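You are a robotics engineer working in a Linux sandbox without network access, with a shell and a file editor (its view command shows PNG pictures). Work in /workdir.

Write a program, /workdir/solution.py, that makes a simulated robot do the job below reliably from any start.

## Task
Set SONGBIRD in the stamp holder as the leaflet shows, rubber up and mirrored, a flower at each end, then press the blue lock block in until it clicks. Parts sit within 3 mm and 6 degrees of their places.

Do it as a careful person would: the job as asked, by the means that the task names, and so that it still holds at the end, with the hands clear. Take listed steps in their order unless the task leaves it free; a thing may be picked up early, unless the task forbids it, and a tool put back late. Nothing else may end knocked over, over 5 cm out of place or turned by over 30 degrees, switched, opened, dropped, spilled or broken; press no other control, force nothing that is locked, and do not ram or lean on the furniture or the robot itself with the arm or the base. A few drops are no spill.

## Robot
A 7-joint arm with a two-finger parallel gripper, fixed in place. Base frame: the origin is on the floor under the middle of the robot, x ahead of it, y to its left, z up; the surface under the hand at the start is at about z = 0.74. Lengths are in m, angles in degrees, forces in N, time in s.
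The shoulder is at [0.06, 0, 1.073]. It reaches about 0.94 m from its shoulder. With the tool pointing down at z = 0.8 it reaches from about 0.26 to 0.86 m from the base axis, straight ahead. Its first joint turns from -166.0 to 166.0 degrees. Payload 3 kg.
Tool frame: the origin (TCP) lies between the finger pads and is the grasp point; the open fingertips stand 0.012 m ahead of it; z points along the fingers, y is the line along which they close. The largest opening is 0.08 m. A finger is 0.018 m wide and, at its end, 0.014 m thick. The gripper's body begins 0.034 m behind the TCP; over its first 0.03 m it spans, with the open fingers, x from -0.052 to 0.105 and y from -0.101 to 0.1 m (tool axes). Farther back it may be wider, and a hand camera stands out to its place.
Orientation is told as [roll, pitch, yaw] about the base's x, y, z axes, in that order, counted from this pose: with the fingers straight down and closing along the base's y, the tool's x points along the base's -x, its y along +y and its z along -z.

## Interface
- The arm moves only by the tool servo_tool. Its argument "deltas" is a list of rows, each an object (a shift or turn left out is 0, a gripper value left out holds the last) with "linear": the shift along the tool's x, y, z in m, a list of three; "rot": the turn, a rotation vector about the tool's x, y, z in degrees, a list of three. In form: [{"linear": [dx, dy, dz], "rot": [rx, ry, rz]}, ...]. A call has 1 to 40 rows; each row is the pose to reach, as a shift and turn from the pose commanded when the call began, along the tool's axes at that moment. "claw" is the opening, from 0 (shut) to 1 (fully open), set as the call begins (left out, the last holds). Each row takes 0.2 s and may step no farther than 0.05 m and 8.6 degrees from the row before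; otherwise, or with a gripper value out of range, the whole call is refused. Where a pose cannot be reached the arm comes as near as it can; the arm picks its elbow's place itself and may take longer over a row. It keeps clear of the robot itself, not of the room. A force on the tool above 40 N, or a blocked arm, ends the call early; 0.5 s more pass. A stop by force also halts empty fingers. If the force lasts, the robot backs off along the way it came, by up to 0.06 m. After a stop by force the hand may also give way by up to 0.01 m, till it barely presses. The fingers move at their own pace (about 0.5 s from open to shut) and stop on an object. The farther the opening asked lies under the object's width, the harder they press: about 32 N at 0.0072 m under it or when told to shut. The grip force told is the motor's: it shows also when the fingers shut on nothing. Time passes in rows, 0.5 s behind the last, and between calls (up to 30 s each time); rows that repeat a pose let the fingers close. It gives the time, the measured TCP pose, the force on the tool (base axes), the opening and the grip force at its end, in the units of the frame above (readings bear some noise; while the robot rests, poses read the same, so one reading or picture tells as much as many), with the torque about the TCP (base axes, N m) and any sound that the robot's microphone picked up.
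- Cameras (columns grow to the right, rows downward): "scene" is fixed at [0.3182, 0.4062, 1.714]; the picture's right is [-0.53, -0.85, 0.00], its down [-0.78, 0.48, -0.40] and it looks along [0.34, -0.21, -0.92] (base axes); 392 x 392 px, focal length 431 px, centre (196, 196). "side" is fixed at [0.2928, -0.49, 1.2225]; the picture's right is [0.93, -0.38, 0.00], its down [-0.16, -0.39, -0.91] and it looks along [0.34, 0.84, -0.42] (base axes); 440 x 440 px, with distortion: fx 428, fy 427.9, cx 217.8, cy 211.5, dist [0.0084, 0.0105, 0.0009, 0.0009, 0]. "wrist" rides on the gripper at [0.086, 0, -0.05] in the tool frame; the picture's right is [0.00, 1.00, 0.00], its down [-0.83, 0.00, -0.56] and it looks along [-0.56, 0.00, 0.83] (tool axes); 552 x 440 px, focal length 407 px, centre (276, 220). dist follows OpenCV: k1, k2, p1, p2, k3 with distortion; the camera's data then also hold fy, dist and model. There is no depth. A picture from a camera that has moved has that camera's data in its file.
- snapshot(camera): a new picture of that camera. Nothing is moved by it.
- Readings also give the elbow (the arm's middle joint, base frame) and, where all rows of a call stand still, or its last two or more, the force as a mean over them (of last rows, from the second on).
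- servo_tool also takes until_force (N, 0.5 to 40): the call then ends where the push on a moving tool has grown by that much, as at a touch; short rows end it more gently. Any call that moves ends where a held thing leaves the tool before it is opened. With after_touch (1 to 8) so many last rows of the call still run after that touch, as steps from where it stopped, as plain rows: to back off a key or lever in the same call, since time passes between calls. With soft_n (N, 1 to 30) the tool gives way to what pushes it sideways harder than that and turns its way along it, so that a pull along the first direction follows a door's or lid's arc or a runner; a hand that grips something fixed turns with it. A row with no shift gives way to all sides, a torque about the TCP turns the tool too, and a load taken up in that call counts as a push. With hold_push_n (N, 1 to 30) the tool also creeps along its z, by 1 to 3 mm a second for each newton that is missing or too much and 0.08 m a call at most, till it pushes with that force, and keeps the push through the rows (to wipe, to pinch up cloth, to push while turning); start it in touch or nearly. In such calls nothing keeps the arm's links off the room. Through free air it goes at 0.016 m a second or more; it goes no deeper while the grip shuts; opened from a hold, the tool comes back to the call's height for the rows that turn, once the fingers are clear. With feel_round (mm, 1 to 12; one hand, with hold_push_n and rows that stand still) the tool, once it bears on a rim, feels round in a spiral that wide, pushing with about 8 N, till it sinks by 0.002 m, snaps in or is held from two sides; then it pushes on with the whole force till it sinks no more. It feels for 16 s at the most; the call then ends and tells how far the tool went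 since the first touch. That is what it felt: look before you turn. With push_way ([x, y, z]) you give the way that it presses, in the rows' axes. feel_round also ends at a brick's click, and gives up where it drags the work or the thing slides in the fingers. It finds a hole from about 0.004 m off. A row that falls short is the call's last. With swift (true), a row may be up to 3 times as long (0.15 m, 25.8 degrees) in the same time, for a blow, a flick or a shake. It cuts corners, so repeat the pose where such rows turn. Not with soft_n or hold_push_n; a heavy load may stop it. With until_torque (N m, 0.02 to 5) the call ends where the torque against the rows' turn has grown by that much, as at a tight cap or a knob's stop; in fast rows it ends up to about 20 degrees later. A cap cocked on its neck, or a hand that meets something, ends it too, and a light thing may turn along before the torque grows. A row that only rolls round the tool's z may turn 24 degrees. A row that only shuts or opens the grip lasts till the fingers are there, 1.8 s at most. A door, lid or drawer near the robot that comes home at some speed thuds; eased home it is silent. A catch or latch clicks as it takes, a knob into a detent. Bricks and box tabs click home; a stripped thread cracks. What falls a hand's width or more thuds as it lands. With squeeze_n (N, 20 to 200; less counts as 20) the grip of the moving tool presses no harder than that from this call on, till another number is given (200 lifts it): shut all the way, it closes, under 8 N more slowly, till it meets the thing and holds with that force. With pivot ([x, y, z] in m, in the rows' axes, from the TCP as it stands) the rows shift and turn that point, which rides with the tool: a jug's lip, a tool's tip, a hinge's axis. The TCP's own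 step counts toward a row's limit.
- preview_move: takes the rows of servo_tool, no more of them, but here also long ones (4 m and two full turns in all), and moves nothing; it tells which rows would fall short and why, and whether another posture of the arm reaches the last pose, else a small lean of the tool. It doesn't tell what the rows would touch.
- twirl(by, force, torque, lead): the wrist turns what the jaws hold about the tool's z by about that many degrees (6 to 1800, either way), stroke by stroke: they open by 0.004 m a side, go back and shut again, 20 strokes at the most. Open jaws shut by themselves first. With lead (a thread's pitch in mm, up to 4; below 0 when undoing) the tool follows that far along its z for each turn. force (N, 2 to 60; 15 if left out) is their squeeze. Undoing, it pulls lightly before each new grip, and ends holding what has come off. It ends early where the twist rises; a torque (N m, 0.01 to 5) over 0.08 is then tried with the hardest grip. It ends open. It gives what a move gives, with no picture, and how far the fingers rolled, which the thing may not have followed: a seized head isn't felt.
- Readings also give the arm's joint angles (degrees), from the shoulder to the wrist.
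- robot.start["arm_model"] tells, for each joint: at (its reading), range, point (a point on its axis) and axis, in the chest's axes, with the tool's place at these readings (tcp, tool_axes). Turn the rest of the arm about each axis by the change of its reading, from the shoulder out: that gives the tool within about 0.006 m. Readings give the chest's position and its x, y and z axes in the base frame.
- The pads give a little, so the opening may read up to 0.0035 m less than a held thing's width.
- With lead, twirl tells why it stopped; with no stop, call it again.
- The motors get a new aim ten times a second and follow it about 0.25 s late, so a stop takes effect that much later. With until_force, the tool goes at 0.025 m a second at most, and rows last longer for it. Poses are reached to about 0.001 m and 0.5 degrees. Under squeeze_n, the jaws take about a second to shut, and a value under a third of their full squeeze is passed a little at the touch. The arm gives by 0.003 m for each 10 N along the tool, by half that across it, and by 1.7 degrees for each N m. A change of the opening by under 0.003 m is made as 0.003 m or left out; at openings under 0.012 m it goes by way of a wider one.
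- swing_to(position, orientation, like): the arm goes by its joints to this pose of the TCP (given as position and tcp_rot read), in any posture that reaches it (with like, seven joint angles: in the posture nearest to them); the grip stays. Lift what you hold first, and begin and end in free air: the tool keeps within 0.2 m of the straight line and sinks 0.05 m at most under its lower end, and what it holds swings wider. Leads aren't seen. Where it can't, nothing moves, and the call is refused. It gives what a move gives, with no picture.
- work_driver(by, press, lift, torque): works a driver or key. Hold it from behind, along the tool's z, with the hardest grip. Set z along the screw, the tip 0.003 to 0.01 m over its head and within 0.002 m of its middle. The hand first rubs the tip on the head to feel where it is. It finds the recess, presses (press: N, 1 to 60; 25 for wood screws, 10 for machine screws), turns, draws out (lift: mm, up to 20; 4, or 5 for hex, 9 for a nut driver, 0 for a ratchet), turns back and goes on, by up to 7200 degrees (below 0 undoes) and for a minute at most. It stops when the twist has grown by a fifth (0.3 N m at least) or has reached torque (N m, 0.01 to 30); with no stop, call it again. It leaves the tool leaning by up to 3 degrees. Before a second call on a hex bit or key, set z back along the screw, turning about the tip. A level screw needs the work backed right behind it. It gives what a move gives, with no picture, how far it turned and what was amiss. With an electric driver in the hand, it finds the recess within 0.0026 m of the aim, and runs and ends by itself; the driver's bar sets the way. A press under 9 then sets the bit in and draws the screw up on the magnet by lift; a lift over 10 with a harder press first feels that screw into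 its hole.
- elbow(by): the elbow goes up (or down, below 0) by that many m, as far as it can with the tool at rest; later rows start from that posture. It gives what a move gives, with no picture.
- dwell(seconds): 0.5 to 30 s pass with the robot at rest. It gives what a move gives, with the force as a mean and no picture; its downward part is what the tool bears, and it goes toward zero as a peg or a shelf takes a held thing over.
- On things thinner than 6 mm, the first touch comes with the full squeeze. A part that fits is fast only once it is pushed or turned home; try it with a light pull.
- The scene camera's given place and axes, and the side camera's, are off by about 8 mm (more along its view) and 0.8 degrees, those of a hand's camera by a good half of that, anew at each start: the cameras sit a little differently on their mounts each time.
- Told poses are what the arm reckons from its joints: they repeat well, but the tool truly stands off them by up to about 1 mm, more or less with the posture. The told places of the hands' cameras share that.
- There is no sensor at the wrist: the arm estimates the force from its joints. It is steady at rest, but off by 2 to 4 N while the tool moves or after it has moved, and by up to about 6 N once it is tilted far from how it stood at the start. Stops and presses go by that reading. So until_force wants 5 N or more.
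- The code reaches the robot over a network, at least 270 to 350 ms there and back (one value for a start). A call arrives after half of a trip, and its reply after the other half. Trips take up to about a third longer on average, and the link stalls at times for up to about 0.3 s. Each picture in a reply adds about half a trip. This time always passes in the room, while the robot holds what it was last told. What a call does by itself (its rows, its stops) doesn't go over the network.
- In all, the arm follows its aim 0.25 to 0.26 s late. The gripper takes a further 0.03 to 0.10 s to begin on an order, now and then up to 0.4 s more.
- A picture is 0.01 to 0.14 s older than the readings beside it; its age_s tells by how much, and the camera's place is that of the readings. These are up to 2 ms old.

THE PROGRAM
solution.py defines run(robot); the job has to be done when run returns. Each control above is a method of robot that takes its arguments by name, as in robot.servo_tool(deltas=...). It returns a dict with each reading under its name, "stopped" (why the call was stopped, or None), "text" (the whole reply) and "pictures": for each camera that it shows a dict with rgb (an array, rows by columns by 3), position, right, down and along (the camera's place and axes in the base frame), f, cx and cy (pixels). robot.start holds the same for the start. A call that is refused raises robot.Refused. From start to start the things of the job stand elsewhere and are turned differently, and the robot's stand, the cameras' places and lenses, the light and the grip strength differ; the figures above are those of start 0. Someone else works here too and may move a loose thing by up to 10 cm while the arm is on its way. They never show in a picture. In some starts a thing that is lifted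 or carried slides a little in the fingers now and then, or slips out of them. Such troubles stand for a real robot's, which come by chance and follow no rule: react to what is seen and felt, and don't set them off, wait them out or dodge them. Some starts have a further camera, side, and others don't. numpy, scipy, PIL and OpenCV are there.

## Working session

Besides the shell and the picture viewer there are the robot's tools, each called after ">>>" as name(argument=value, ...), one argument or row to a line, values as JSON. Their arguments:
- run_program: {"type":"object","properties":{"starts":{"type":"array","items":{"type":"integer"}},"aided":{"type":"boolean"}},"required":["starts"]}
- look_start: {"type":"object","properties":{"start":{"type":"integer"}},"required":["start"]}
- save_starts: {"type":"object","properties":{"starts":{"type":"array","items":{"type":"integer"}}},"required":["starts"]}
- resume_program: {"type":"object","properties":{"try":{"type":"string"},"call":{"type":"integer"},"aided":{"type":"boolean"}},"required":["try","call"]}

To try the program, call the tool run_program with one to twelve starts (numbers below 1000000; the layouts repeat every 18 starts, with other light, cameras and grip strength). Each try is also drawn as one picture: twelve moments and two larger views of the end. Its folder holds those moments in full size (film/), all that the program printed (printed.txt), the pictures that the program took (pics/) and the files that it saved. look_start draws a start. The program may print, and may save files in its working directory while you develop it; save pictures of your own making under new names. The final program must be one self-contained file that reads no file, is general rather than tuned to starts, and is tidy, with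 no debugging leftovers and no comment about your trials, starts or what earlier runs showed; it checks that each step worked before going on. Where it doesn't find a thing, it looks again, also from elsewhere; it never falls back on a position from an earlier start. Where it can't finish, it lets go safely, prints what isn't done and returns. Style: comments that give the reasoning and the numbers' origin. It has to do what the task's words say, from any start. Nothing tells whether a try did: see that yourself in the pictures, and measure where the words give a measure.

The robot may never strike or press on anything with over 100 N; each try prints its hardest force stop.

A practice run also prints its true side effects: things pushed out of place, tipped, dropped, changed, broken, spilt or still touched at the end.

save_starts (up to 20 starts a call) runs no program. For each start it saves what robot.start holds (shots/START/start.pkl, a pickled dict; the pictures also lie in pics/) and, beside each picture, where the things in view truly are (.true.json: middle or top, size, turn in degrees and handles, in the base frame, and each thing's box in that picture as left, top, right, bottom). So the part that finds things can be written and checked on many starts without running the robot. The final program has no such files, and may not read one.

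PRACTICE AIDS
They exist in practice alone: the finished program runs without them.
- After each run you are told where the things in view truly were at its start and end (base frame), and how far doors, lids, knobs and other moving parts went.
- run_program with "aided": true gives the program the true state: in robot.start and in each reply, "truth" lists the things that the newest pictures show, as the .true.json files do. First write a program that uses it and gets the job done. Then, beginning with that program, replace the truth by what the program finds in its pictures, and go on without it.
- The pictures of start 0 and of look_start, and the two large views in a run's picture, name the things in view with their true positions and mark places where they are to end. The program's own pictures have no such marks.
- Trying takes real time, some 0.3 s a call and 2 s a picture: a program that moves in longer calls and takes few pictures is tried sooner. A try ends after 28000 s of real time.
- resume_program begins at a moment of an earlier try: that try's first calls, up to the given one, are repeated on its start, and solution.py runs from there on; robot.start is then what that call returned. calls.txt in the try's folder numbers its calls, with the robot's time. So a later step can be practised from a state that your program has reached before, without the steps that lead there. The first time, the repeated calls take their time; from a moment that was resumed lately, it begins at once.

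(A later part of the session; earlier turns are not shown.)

View /workdir/v/sides_a.png

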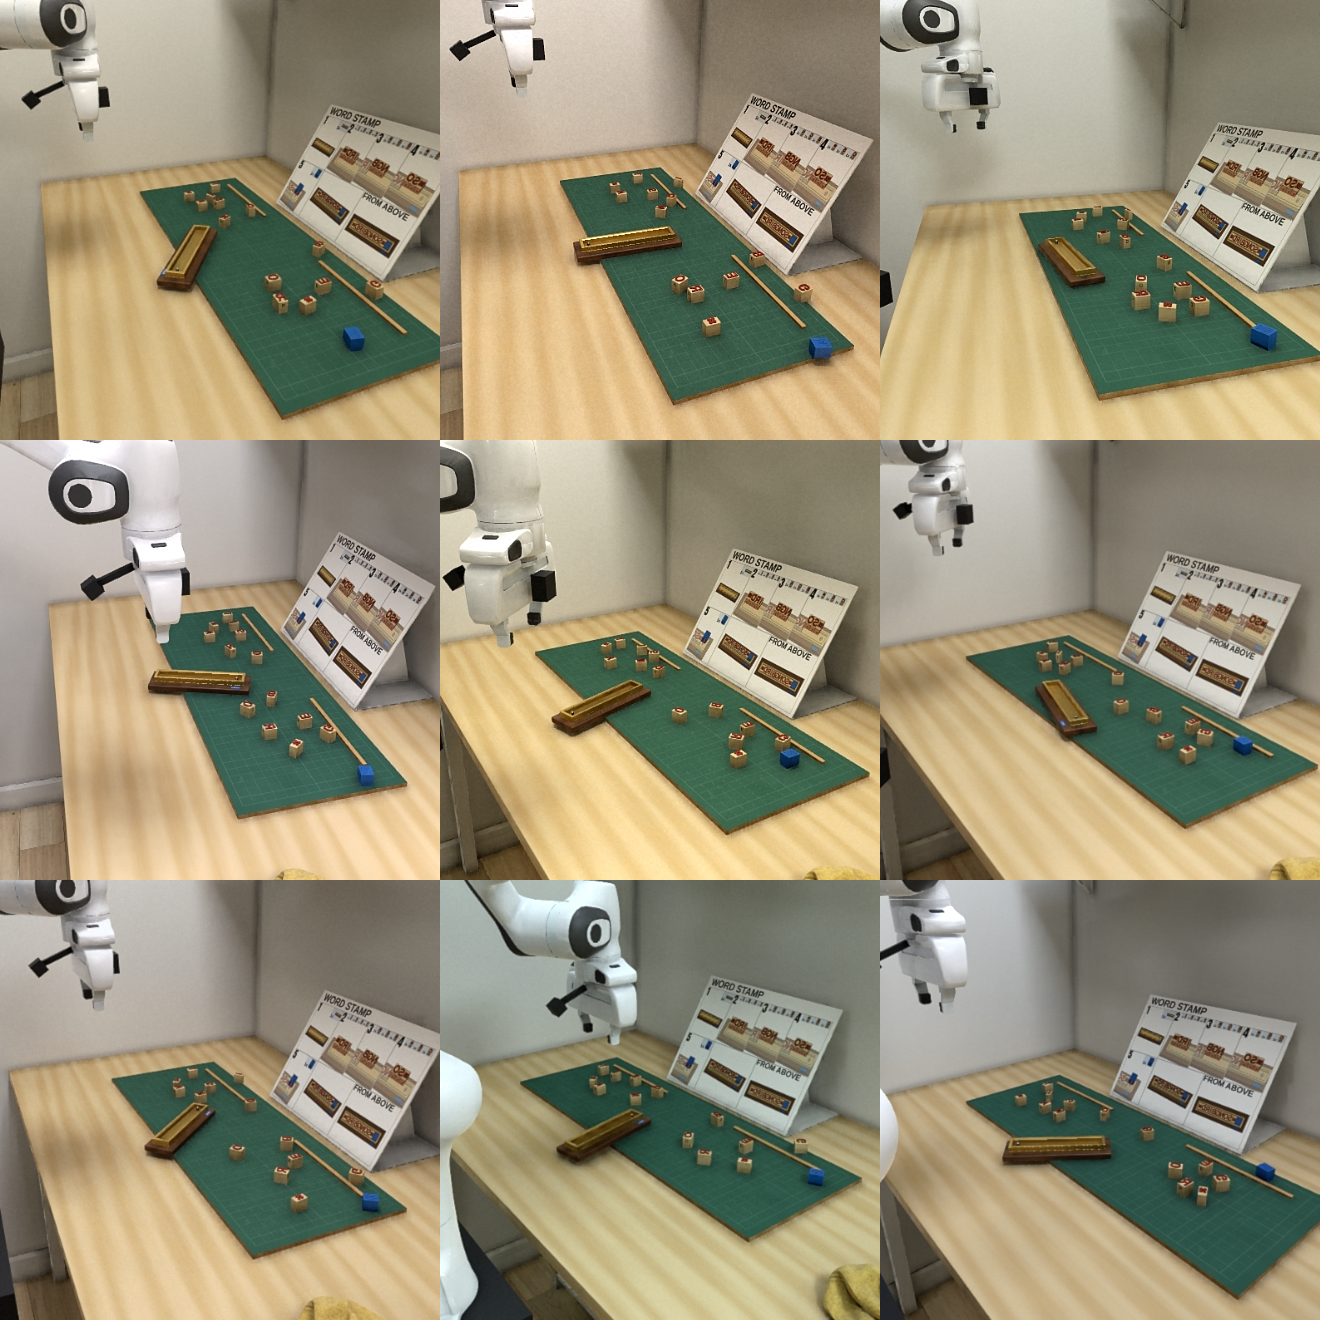

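View /workdir/v/wrists_a.png

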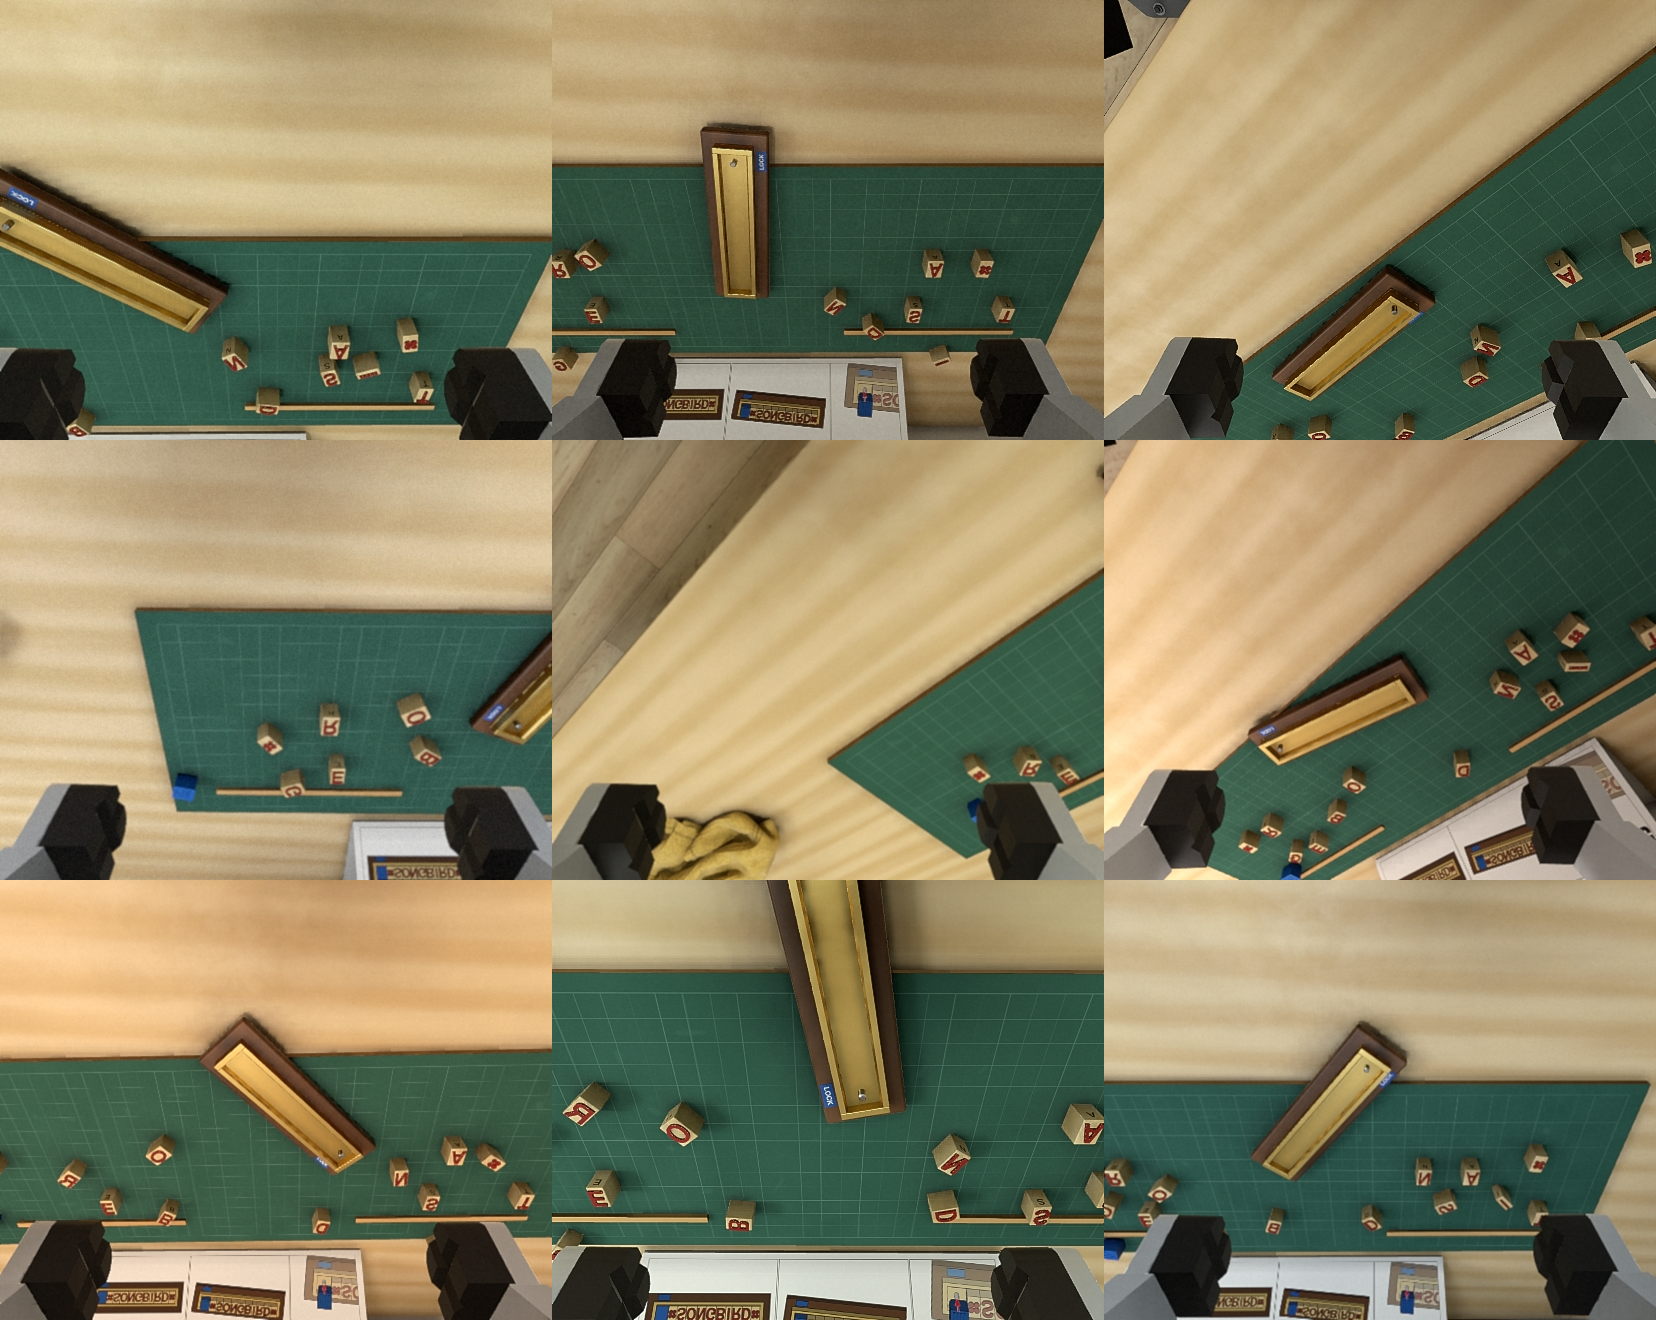

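```bash
cd /workdir; mkdir -p dev; cat > dev/base0.py <<'EOF'
import numpy as np, cv2, pickle, time, os
from scipy.spatial.transform import Rotation as Rot
R0=np.diag([-1.,1,-1])
def R_of(rpy): return Rot.from_euler('xyz',rpy,degrees=True).as_matrix()@R0
def rpy_of(R): return Rot.from_matrix(R@R0).as_euler('xyz',degrees=True)
def Rz(a): return Rot.from_euler('z',a,degrees=True).as_matrix()
def Ry(a): return Rot.from_euler('y',a,degrees=True).as_matrix()
def Rx(a): return Rot.from_euler('x',a,degrees=True).as_matrix()
CAM=np.array([0.086,0,-0.05]); ALONG=np.array([-0.5625,0,0.8268])
class Arm:
    def __init__(s,robot):
        s.r=robot; s.last=robot.start; s.sync(); s.log=[]
    def sync(s):
        s.p=np.array(s.last['position']); s.R=R_of(s.last['tcp_rot'])
    def rows(s,p,R,step=0.04,turn=7):
        d=s.R.T@(np.asarray(p)-s.p); rv=Rot.from_matrix(s.R.T@R).as_rotvec(degrees=True)
        n=max(1,int(np.ceil(max(np.linalg.norm(d)/step,np.linalg.norm(rv)/turn))))
        return [{'linear':(d*k/n).tolist(),'rot':(rv*k/n).tolist()} for k in range(1,n+1)]
    def go(s,p,R=None,step=0.04,turn=7,hold=0,**kw):
        R=s.R if R is None else R
        rows=s.rows(p,R,step,turn); rows+=[rows[-1]]*hold
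        t=time.time()
        s.last=s.r.servo_tool(deltas=rows,**kw)
        s.p=np.array(p,float); s.R=R
        l=s.last
        print('go',np.round(p,4),np.round(rpy_of(R),1),'->',l['position'],l['tcp_rot'],'t',l['t'],'F',l['force'],'w',l['grip_width'],l['grip_force'],'J',l['joint angles'],l['stopped'],list(l.get('pictures',{})),round(time.time()-t,2))
        if l['stopped']: s.sync()
        return l
    def snap(s,name,cam='wrist'):
        r=s.r.snapshot(camera=cam)
        s.log.append((name,r))
        pickle.dump(s.log,open('log.pkl','wb'))
        return r
    def view(s,target,dist,yaw,tilt):
        # tilt: 0 = tool straight down, 34 = camera straight down
        R=Rz(yaw)@Ry(tilt)@R0
        p=np.asarray(target)-R@(CAM+dist*ALONG)
        return s.go(p,R,hold=2)
EOF
cat dev/base0.py > solution.py; cat >> solution.py <<'EOF'
def run(robot):
    a=Arm(robot)
    print(os.getcwd())
    print(robot.start.get('truth'))
    H=np.array([0.534,0.271,0.77])
    l=a.view(H,0.28,-35,34); print(l['text'])
    r=a.snap('holder_top'); print(r['text']); print(r.keys()); print(r.get('truth'))
    u=np.array([np.cos(np.radians(-125)),np.sin(np.radians(-125)),0])
    a.view(H+0.06*u,0.14,-35,10); a.snap('holder_lock')
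    a.view(H-0.06*u,0.14,-35,10); a.snap('holder_end')
    a.view(H+0.08*u,0.16,55,0); a.snap('holder_lock2')
    a.view([0.66,0.5,0.77],0.25,0,20); a.snap('left')
    a.view([0.66,0.5,0.77],0.17,0,0); a.snap('left2')
    a.go([0.6,0.27,0.95],R0)
    a.view([0.90,0.36,0.86],0.24,0,-20); a.snap('leaf1')
    a.view([0.90,0.18,0.86],0.24,0,-20); a.snap('leaf2')
    a.go([0.6,0.1,0.95],R0)
    a.view([0.66,0.05,0.77],0.22,0,10); a.snap('right')
    a.view([0.684,-0.077,0.77],0.15,0,0); a.snap('lock')
EOF
```

```text
(no output)
```

>>> run_program(
  starts=[0],
  aided=true,
)

```text
start 0: the program ran to its end; ended at 34 s after 22 calls; force stops 0; side effects: none; picture: runs/003_start0/film.png
truly, at the start (base frame, m): brass stamp holder middle [0.534, 0.271, 0.762], turned -125.0 degrees; flower block middle [0.632, 0.567, 0.762], turned 100.0 degrees; letter d block middle [0.75, 0.419, 0.762], turned 171.0 degrees; letter r block middle [0.624, 0.045, 0.762], turned -4.0 degrees; letter i block middle [0.682, 0.53, 0.762], turned 23.0 degrees; letter b block middle [0.796, 0.181, 0.762], turned 118.0 degrees; letter g block middle [0.804, 0.016, 0.762], turned -174.0 degrees; letter n block middle [0.662, 0.384, 0.762], turned -59.0 degrees; letter o block middle [0.643, 0.105, 0.762], turned -89.0 degrees; letter s block middle [0.69, 0.489, 0.762], turned -72.0 degrees; flower block middle [0.665, 0.021, 0.762], turned -79.0 degrees; blue lock block middle [0.684, -0.077, 0.761], turned -13.0 degrees; letter a block middle [0.643, 0.495, 0.762], turned -90.0 degrees; word stamp project board middle [0.673, 0.27, 0.747], turned -90.0 degrees
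truly, at the end (base frame, m): brass stamp holder middle [0.534, 0.271, 0.762], turned -125.0 degrees; flower block middle [0.632, 0.567, 0.762], turned 100.0 degrees; letter d block middle [0.75, 0.419, 0.762], turned 171.0 degrees; letter r block middle [0.624, 0.045, 0.762], turned -4.0 degrees; letter i block middle [0.682, 0.53, 0.762], turned 23.0 degrees; letter b block middle [0.796, 0.181, 0.762], turned 118.0 degrees; letter g block middle [0.804, 0.016, 0.762], turned -174.0 degrees; letter n block middle [0.662, 0.384, 0.762], turned -59.0 degrees; letter o block middle [0.643, 0.105, 0.762], turned -89.0 degrees; letter s block middle [0.69, 0.489, 0.762], turned -72.0 degrees; flower block middle [0.665, 0.021, 0.762], turned -79.0 degrees; blue lock block middle [0.684, -0.077, 0.761], turned -13.0 degrees; letter e block middle [0.723, 0.06, 0.762], turned -89.0 degrees; yellow stamped t-shirt middle [0.539, -0.433, 0.77], its own corners (two of the hem, then the upper outer ends) [[0.504, -0.422, 0.742], [0.514, -0.364, 0.742], [0.495, -0.401, 0.763], [0.574, -0.433, 0.741]], the middle of its top edge [0.572, -0.37, 0.742], 21% lying open; word stamp project board middle [0.673, 0.27, 0.747], turned -90.0 degrees; word stamp leaflet middle [0.952, 0.262, 0.873], turned -90.0 degrees
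1, 0.015], 'yaw': -90.0, 'tilt': 0, 'foot_top_z': [0.74, 0.755]}, {'name': 'letter e block', 'centre': [0.723, 0.06, 0.762], 'size': [0.016, 0.026, 0.026], 'yaw': -89.0, 'tilt': 0, 'foot_top_z': [0.749, 0.775]}, {'name': 'letter a block', 'centre': [0.643, 0.495, 0.762], 'size': [0.018, 0.026, 0.026], 'yaw': -90.0, 'tilt': 0, 'foot_top_z': [0.749, 0.775]}, {'name': 'word stamp leaflet', 'centre': [0.952, 0.262, 0.873], 'size': [0.42, 0.193, 0.265], 'yaw': -90.0, 'tilt': 0, 'foot_top_z': [0.74, 1.005]}]
go [0.5148 0.2112 0.8335] [  0.  10. -35.] -> [0.5146, 0.2104, 0.8338] [0.1, 9.9, -35.1] t 5.0 F [-1.1, 2.7, 1.5] w 0.0799 0.1 J [37.9, 19.1, -13.8, 132.7, 22.8, 35.9, 40.3] None [] 1.03
go [0.5836 0.3095 0.8335] [  0.  10. -35.] -> [0.5837, 0.3095, 0.8333] [0.1, 10.0, -35.1] t 7.4 F [-1.9, -0.4, 1.4] w 0.0799 0.1 J [41.4, 32.5, -13.1, 109.9, 23.2, 44.8, 47.6] None [] 0.94
go [0.4858 0.2022 0.8523] [ 0.  0. 55.] -> [0.4857, 0.2022, 0.8522] [0.1, 0.1, 54.9] t 11.7 F [-1.5, 0.3, 0.9] w 0.0799 0.0 J [30.5, 10.9, -4.8, 143.0, 2.1, 26.2, -31.1] None [] 1.86
go [0.6623 0.5    0.9359] [ 0. 20.  0.] -> [0.643, 0.4682, 0.9271] [0.9, 17.9, 6.0] t 15.3 F [-0.9, 0.7, 0.1] w 0.0799 0.0 J [36.9, 70.7, -3.9, 24.5, 13.3, 100.0, 29.9] None [] 1.84
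go [0.6504 0.5    0.8606] [0. 0. 0.] -> [0.6334, 0.4684, 0.8518] [0.8, -2.0, 5.4] t 18.1 F [-1.5, 1.7, 1.7] w 0.0799 0.0 J [41.4, 47.9, -2.8, 79.6, 2.1, 50.4, 32.9] None [] 1.19
go [0.6  0.27 0.95] [0. 0. 0.] -> [0.603, 0.232, 0.9354] [0.9, -2.1, 5.5] t 20.8 F [-1.3, 1.8, 0.3] w 0.0799 0.1 J [28.7, 16.0, -5.8, 119.5, 2.7, 42.3, 15.7] None [] 1.13
go [0.8032 0.36   0.9827] [  0. -20.   0.] -> [0.7947, 0.3415, 0.976] [1.0, -22.1, 5.1] t 23.2 F [-3.4, 2.5, 3.8] w 0.0799 0.2 J [31.3, 43.5, -7.6, 75.1, -2.8, 40.7, 23.2] None [] 1.08
go [0.8032 0.18   0.9827] [  0. -20.   0.] -> [0.813, 0.1623, 0.974] [1.0, -22.2, 5.1] t 26.0 F [-2.6, 1.9, 2.3] w 0.0799 0.1 J [18.0, 35.1, -6.7, 89.9, 3.3, 33.0, 5.5] None [] 1.07
go [0.6  0.1  0.95] [0. 0. 0.] -> [0.6196, 0.0631, 0.9328] [0.8, -2.2, 5.6] t 28.5 F [-0.6, 0.0, 1.7] w 0.0799 0.1 J [13.4, 12.3, -7.1, 125.4, 3.5, 40.2, -1.8] None [] 1.0
go [0.6457 0.05   0.9064] [ 0. 10.  0.] -> [0.6719, 0.0187, 0.8905] [1.0, 8.0, 5.8] t 30.3 F [-1.2, 2.0, 0.7] w 0.0799 0.0 J [8.8, 27.9, -7.8, 106.2, 5.1, 54.3, -7.4] None [] 0.84
go [ 0.6856 -0.077   0.844 ] [0. 0. 0.] -> [0.7258, -0.1027, 0.8268] [0.8, -1.9, 5.7] t 32.9 F [-0.5, 3.1, 0.8] w 0.0799 0.1 J [-2.2, 39.7, -7.4, 99.2, 9.2, 40.1, -20.5] None [] 1.01
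```

```bash
cd /workdir; ls -R runs/003_start0 | head -60; cut -c1-400 runs/003_start0/printed.txt | head -36; cat runs/003_start0/calls.txt | cut -c1-200 | head -8; python3 -c "
import pickle,cv2
L=pickle.load(open('runs/003_start0/log.pkl','rb'))
for n,r in L:
    cv2.imwrite(f'v/{n}.png',cv2.resize(r['pictures']['wrist']['rgb'][...,::-1],None,fx=2,fy=2,interpolation=cv2.INTER_CUBIC))
"
```

```text
runs/003_start0:
calls.txt
film
film.png
log.pkl
pics
printed.txt
solution.py

runs/003_start0/film:
00_0s.png
01_5s.png
02_5s.png
03_12s.png
04_12s.png
05_18s.png
06_18s.png
07_23s.png
08_23s.png
09_28s.png
10_28s.png
11_34s.png

runs/003_start0/pics:
000_scene.json
000_scene.png
000_side.json
000_side.png
000_wrist.json
000_wrist.png
002_wrist.json
002_wrist.png
005_wrist.json
005_wrist.png
007_wrist.json
007_wrist.png
010_wrist.json
010_wrist.png
012_wrist.json
012_wrist.png
015_wrist.json
015_wrist.png
019_wrist.json
019_wrist.png
021_wrist.json
021_wrist.png
025_wrist.json
025_wrist.png
027_wrist.json
027_wrist.png
/workdir/runs/003_start0
[{'name': 'brass stamp holder', 'centre': [0.534, 0.271, 0.762], 'size': [0.224, 0.068, 0.028], 'yaw': -125.0, 'tilt': 2, 'foot_top_z': [0.745, 0.779]}, {'name': 'flower block', 'centre': [0.632, 0.567, 0.762], 'size': [0.015, 0.026, 0.026], 'yaw': 100.0, 'tilt': 0, 'foot_top_z': [0.749, 0.775]}, {'name': 'letter d block', 'centre': [0.75, 0.419, 0.762], 'size': [0.017, 0.026, 0.026], 'yaw': 171.0
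go [0.5686 0.2468 0.9605] [  0.  34. -35.] -> [0.5686, 0.2462, 0.9605] [0.0, 34.0, -34.9] t 2.5 F [-1.5, 1.7, -0.5] w 0.0799 0.1 J [29.1, 22.5, -13.1, 104.7, 31.4, 78.8, 37.6] None [] 1.08
t: 2.5
position: [0.5686, 0.2462, 0.9605]
tcp_rot: [0.0, 34.0, -34.9]
force: [-1.5, 1.7, -0.5]
mean force: [-1.25, 1.26, -0.52]
ft_torque: [-0.12, 0.12, 0.15]
grip_width: 0.0799
grip_force: 0.1
joint angles: [29.1, 22.5, -13.1, 104.7, 31.4, 78.8, 37.6]
elbow: [0.24, 0.079, 1.334]
joints allow a turn about the tool's z of: [80.0, -250.0]
chest position: [-0.0002, 0.0001, 1.0731]
chest axes: [[1.0, -0.0001, 0.0], [0.0001, 1.0, 0.0], [0.0, 0.0, 1.0]]
taken
dict_keys(['stopped', 'text', 'taken', 'truth', 'pictures'])
[{'name': 'brass stamp holder', 'centre': [0.534, 0.271, 0.762], 'size': [0.224, 0.068, 0.028], 'yaw': -125.0, 'tilt': 2, 'foot_top_z': [0.745, 0.779]}, {'name': 'flower block', 'centre': [0.632, 0.567, 0.762], 'size': [0.015, 0.026, 0.026], 'yaw': 100.0, 'tilt': 0, 'foot_top_z': [0.749, 0.775]}, {'name': 'letter d block', 'centre': [0.75, 0.419, 0.762], 'size': [0.017, 0.026, 0.026], 'yaw': 171.0
go [0.5148 0.2112 0.8335] [  0.  10. -35.] -> [0.5146, 0.2104, 0.8338] [0.1, 9.9, -35.1] t 5.0 F [-1.1, 2.7, 1.5] w 0.0799 0.1 J [37.9, 19.1, -13.8, 132.7, 22.8, 35.9, 40.3] None [] 1.03
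go [0.5836 0.3095 0.8335] [  0.  10. -35.] -> [0.5837, 0.3095, 0.8333] [0.1, 10.0, -35.1] t 7.4 F [-1.9, -0.4, 1.4] w 0.0799 0.1 J [41.4, 32.5, -13.1, 109.9, 23.2, 44.8, 47.6] None [] 0.94
go [0.4858 0.2022 0.8523] [ 0.  0. 55.] -> [0.4857, 0.2022, 0.8522] [0.1, 0.1, 54.9] t 11.7 F [-1.5, 0.3, 0.9] w 0.0799 0.0 J [30.5, 10.9, -4.8, 143.0, 2.1, 26.2, -31.1] None [] 1.86
go [0.6623 0.5    0.9359] [ 0. 20.  0.] -> [0.643, 0.4682, 0.9271] [0.9, 17.9, 6.0] t 15.3 F [-0.9, 0.7, 0.1] w 0.0799 0.0 J [36.9, 70.7, -3.9, 24.5, 13.3, 100.0, 29.9] None [] 1.84
go [0.6504 0.5    0.8606] [0. 0. 0.] -> [0.6334, 0.4684, 0.8518] [0.8, -2.0, 5.4] t 18.1 F [-1.5, 1.7, 1.7] w 0.0799 0.0 J [41.4, 47.9, -2.8, 79.6, 2.1, 50.4, 32.9] None [] 1.19
go [0.6  0.27 0.95] [0. 0. 0.] -> [0.603, 0.232, 0.9354] [0.9, -2.1, 5.5] t 20.8 F [-1.3, 1.8, 0.3] w 0.0799 0.1 J [28.7, 16.0, -5.8, 119.5, 2.7, 42.3, 15.7] None [] 1.13
go [0.8032 0.36   0.9827] [  0. -20.   0.] -> [0.7947, 0.3415, 0.976] [1.0, -22.1, 5.1] t 23.2 F [-3.4, 2.5, 3.8] w 0.0799 0.2 J [31.3, 43.5, -7.6, 75.1, -2.8, 40.7, 23.2] None [] 1.08
go [0.8032 0.18   0.9827] [  0. -20.   0.] -> [0.813, 0.1623, 0.974] [1.0, -22.2, 5.1] t 26.0 F [-2.6, 1.9, 2.3] w 0.0799 0.1 J [18.0, 35.1, -6.7, 89.9, 3.3, 33.0, 5.5] None [] 1.07
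go [0.6  0.1  0.95] [0. 0. 0.] -> [0.6196, 0.0631, 0.9328] [0.8, -2.2, 5.6] t 28.5 F [-0.6, 0.0, 1.7] w 0.0799 0.1 J [13.4, 12.3, -7.1, 125.4, 3.5, 40.2, -1.8] None [] 1.0
go [0.6457 0.05   0.9064] [ 0. 10.  0.] -> [0.6719, 0.0187, 0.8905] [1.0, 8.0, 5.8] t 30.3 F [-1.2, 2.0, 0.7] w 0.0799 0.0 J [8.8, 27.9, -7.8, 106.2, 5.1, 54.3, -7.4] None [] 0.84
go [ 0.6856 -0.077   0.844 ] [0. 0. 0.] -> [0.7258, -0.1027, 0.8268] [0.8, -1.9, 5.7] t 32.9 F [-0.5, 3.1, 0.8] w 0.0799 0.1 J [-2.2, 39.7, -7.4, 99.2, 9.2, 40.1, -20.5] None [] 1.01
1 2.5 s servo_tool
2 2.8 s snapshot
3 5.0 s servo_tool
4 5.4 s snapshot
5 7.4 s servo_tool
6 7.7 s snapshot
7 11.7 s servo_tool
8 12.0 s snapshot
```

View /workdir/v/leaf1.png

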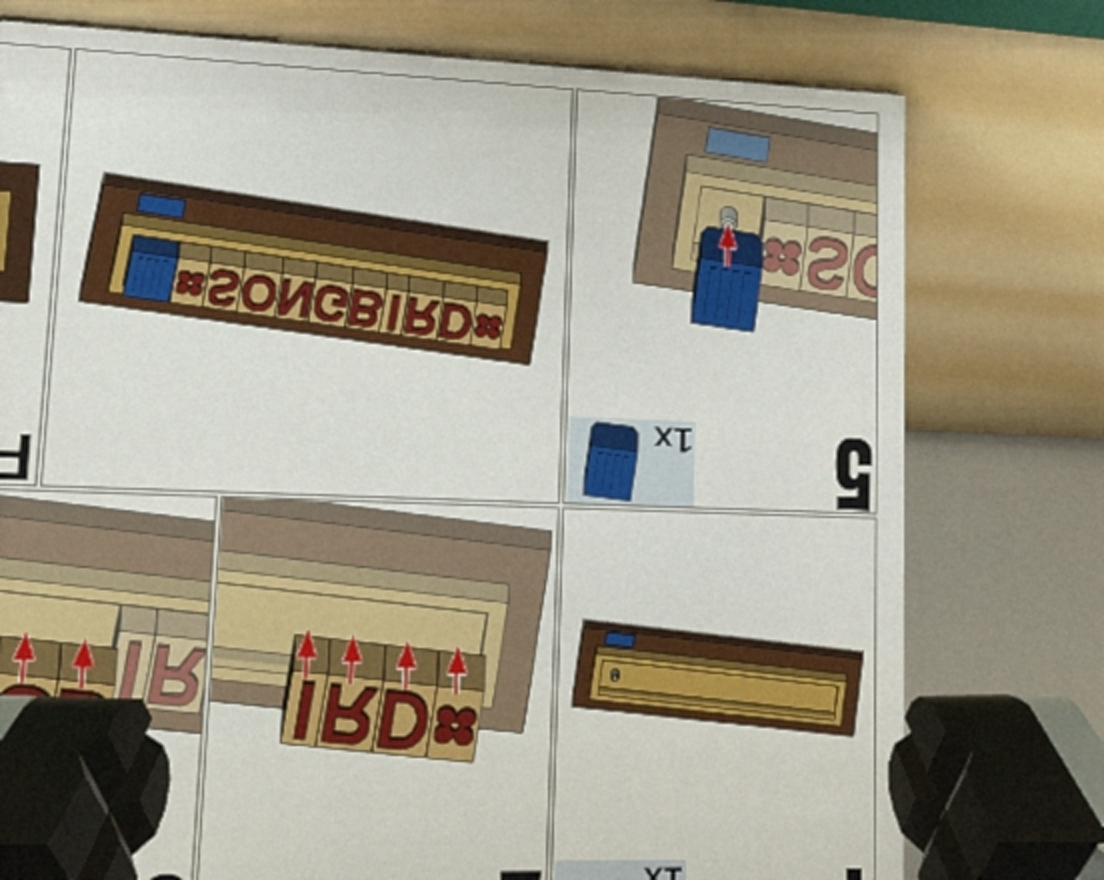

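View /workdir/v/leaf2.png

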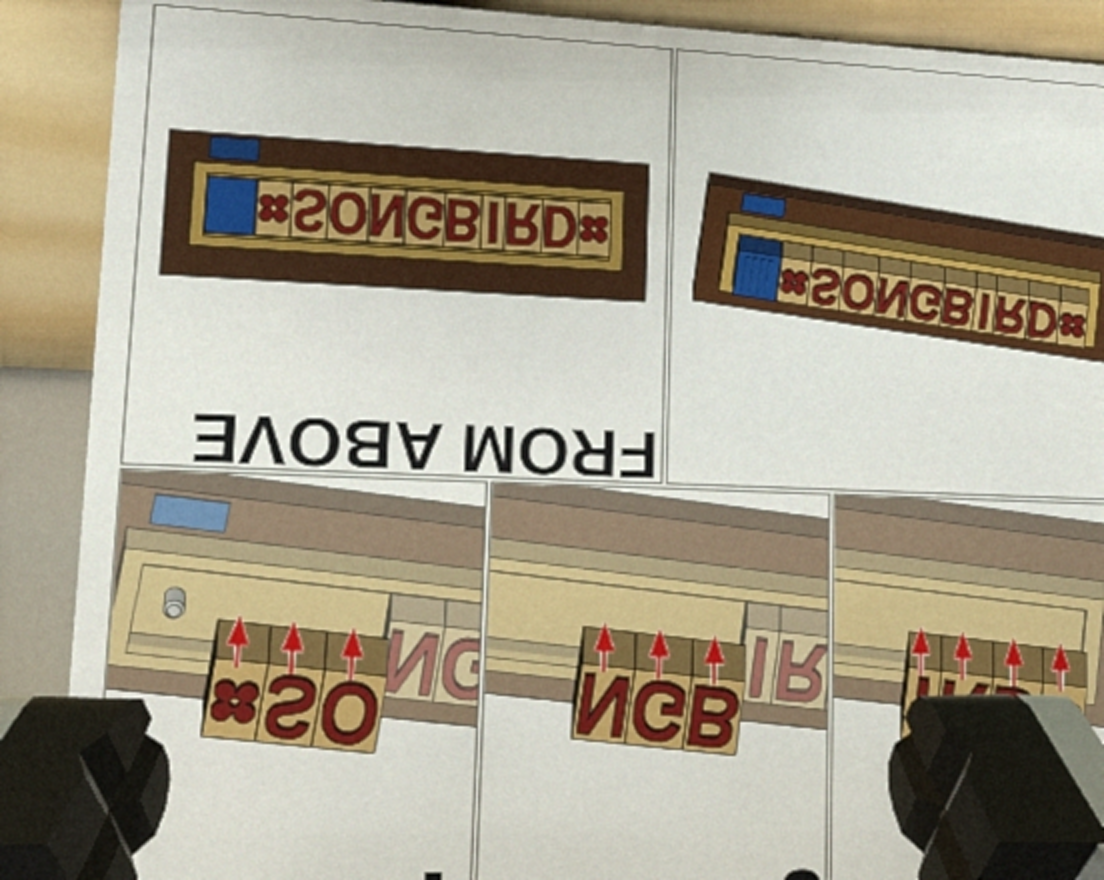

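View /workdir/v/holder_top.png

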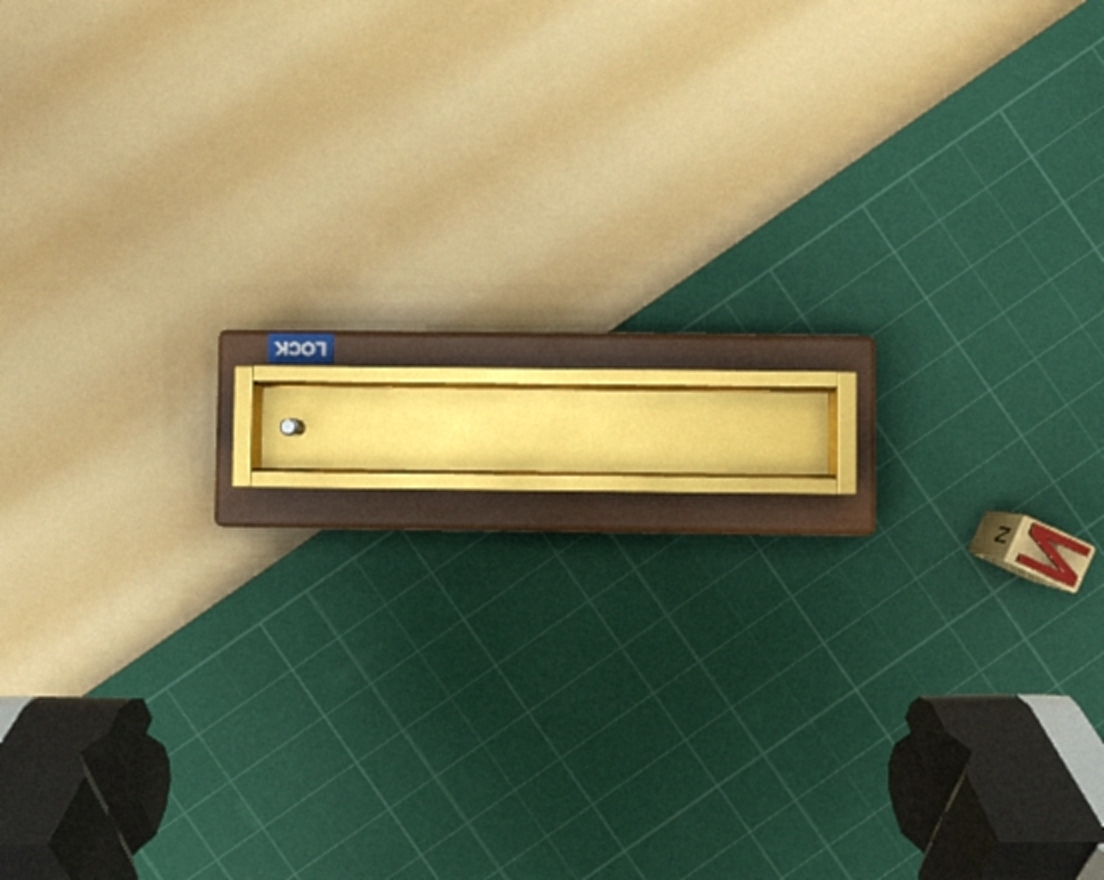

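View /workdir/v/holder_lock.png

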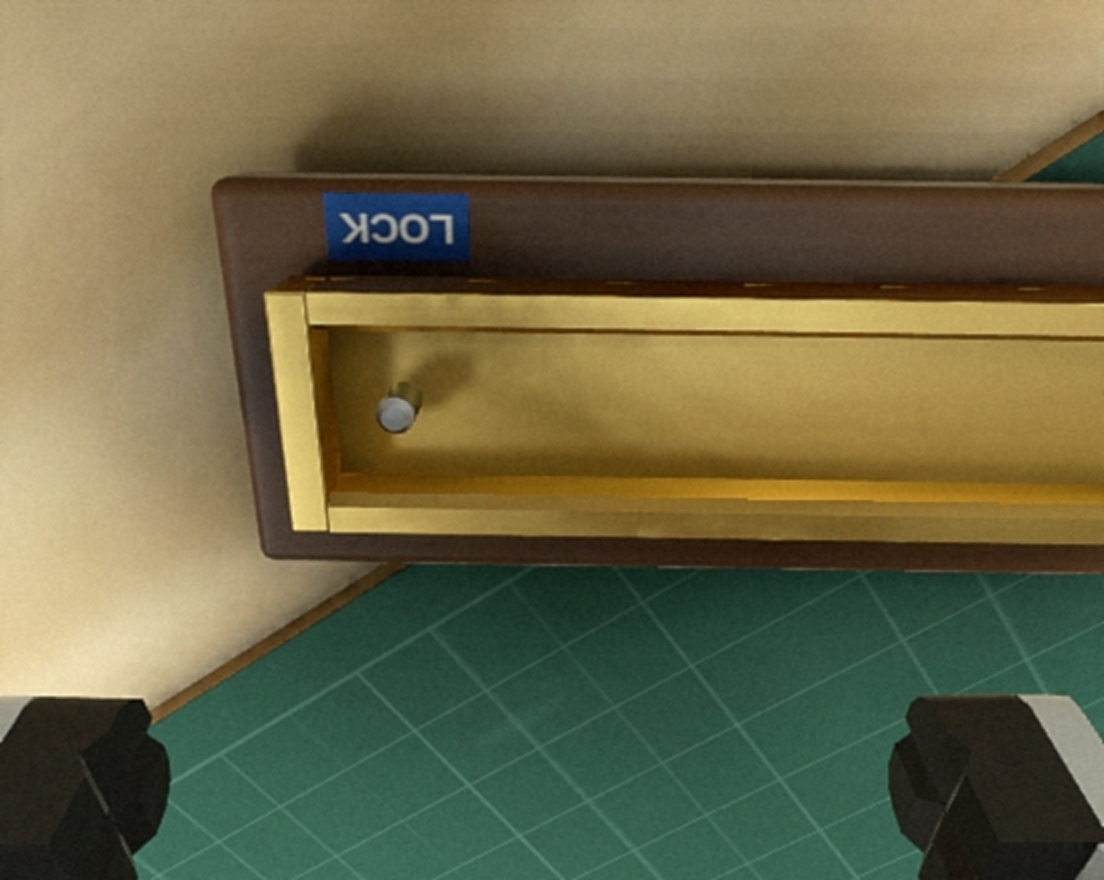

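```bash
cd /workdir; python3 -c "
import pickle,cv2,numpy as np
L=dict(pickle.load(open('runs/003_start0/log.pkl','rb')))
g=lambda n:L[n]['pictures']['wrist']['rgb'][...,::-1]
cv2.imwrite('v/m.png',cv2.resize(np.vstack([np.hstack([g('left2'),g('right')]),np.hstack([g('lock'),g('holder_lock2')])]),None,fx=1.4,fy=1.4,interpolation=cv2.INTER_CUBIC))
"
```

```text
(no output)
```

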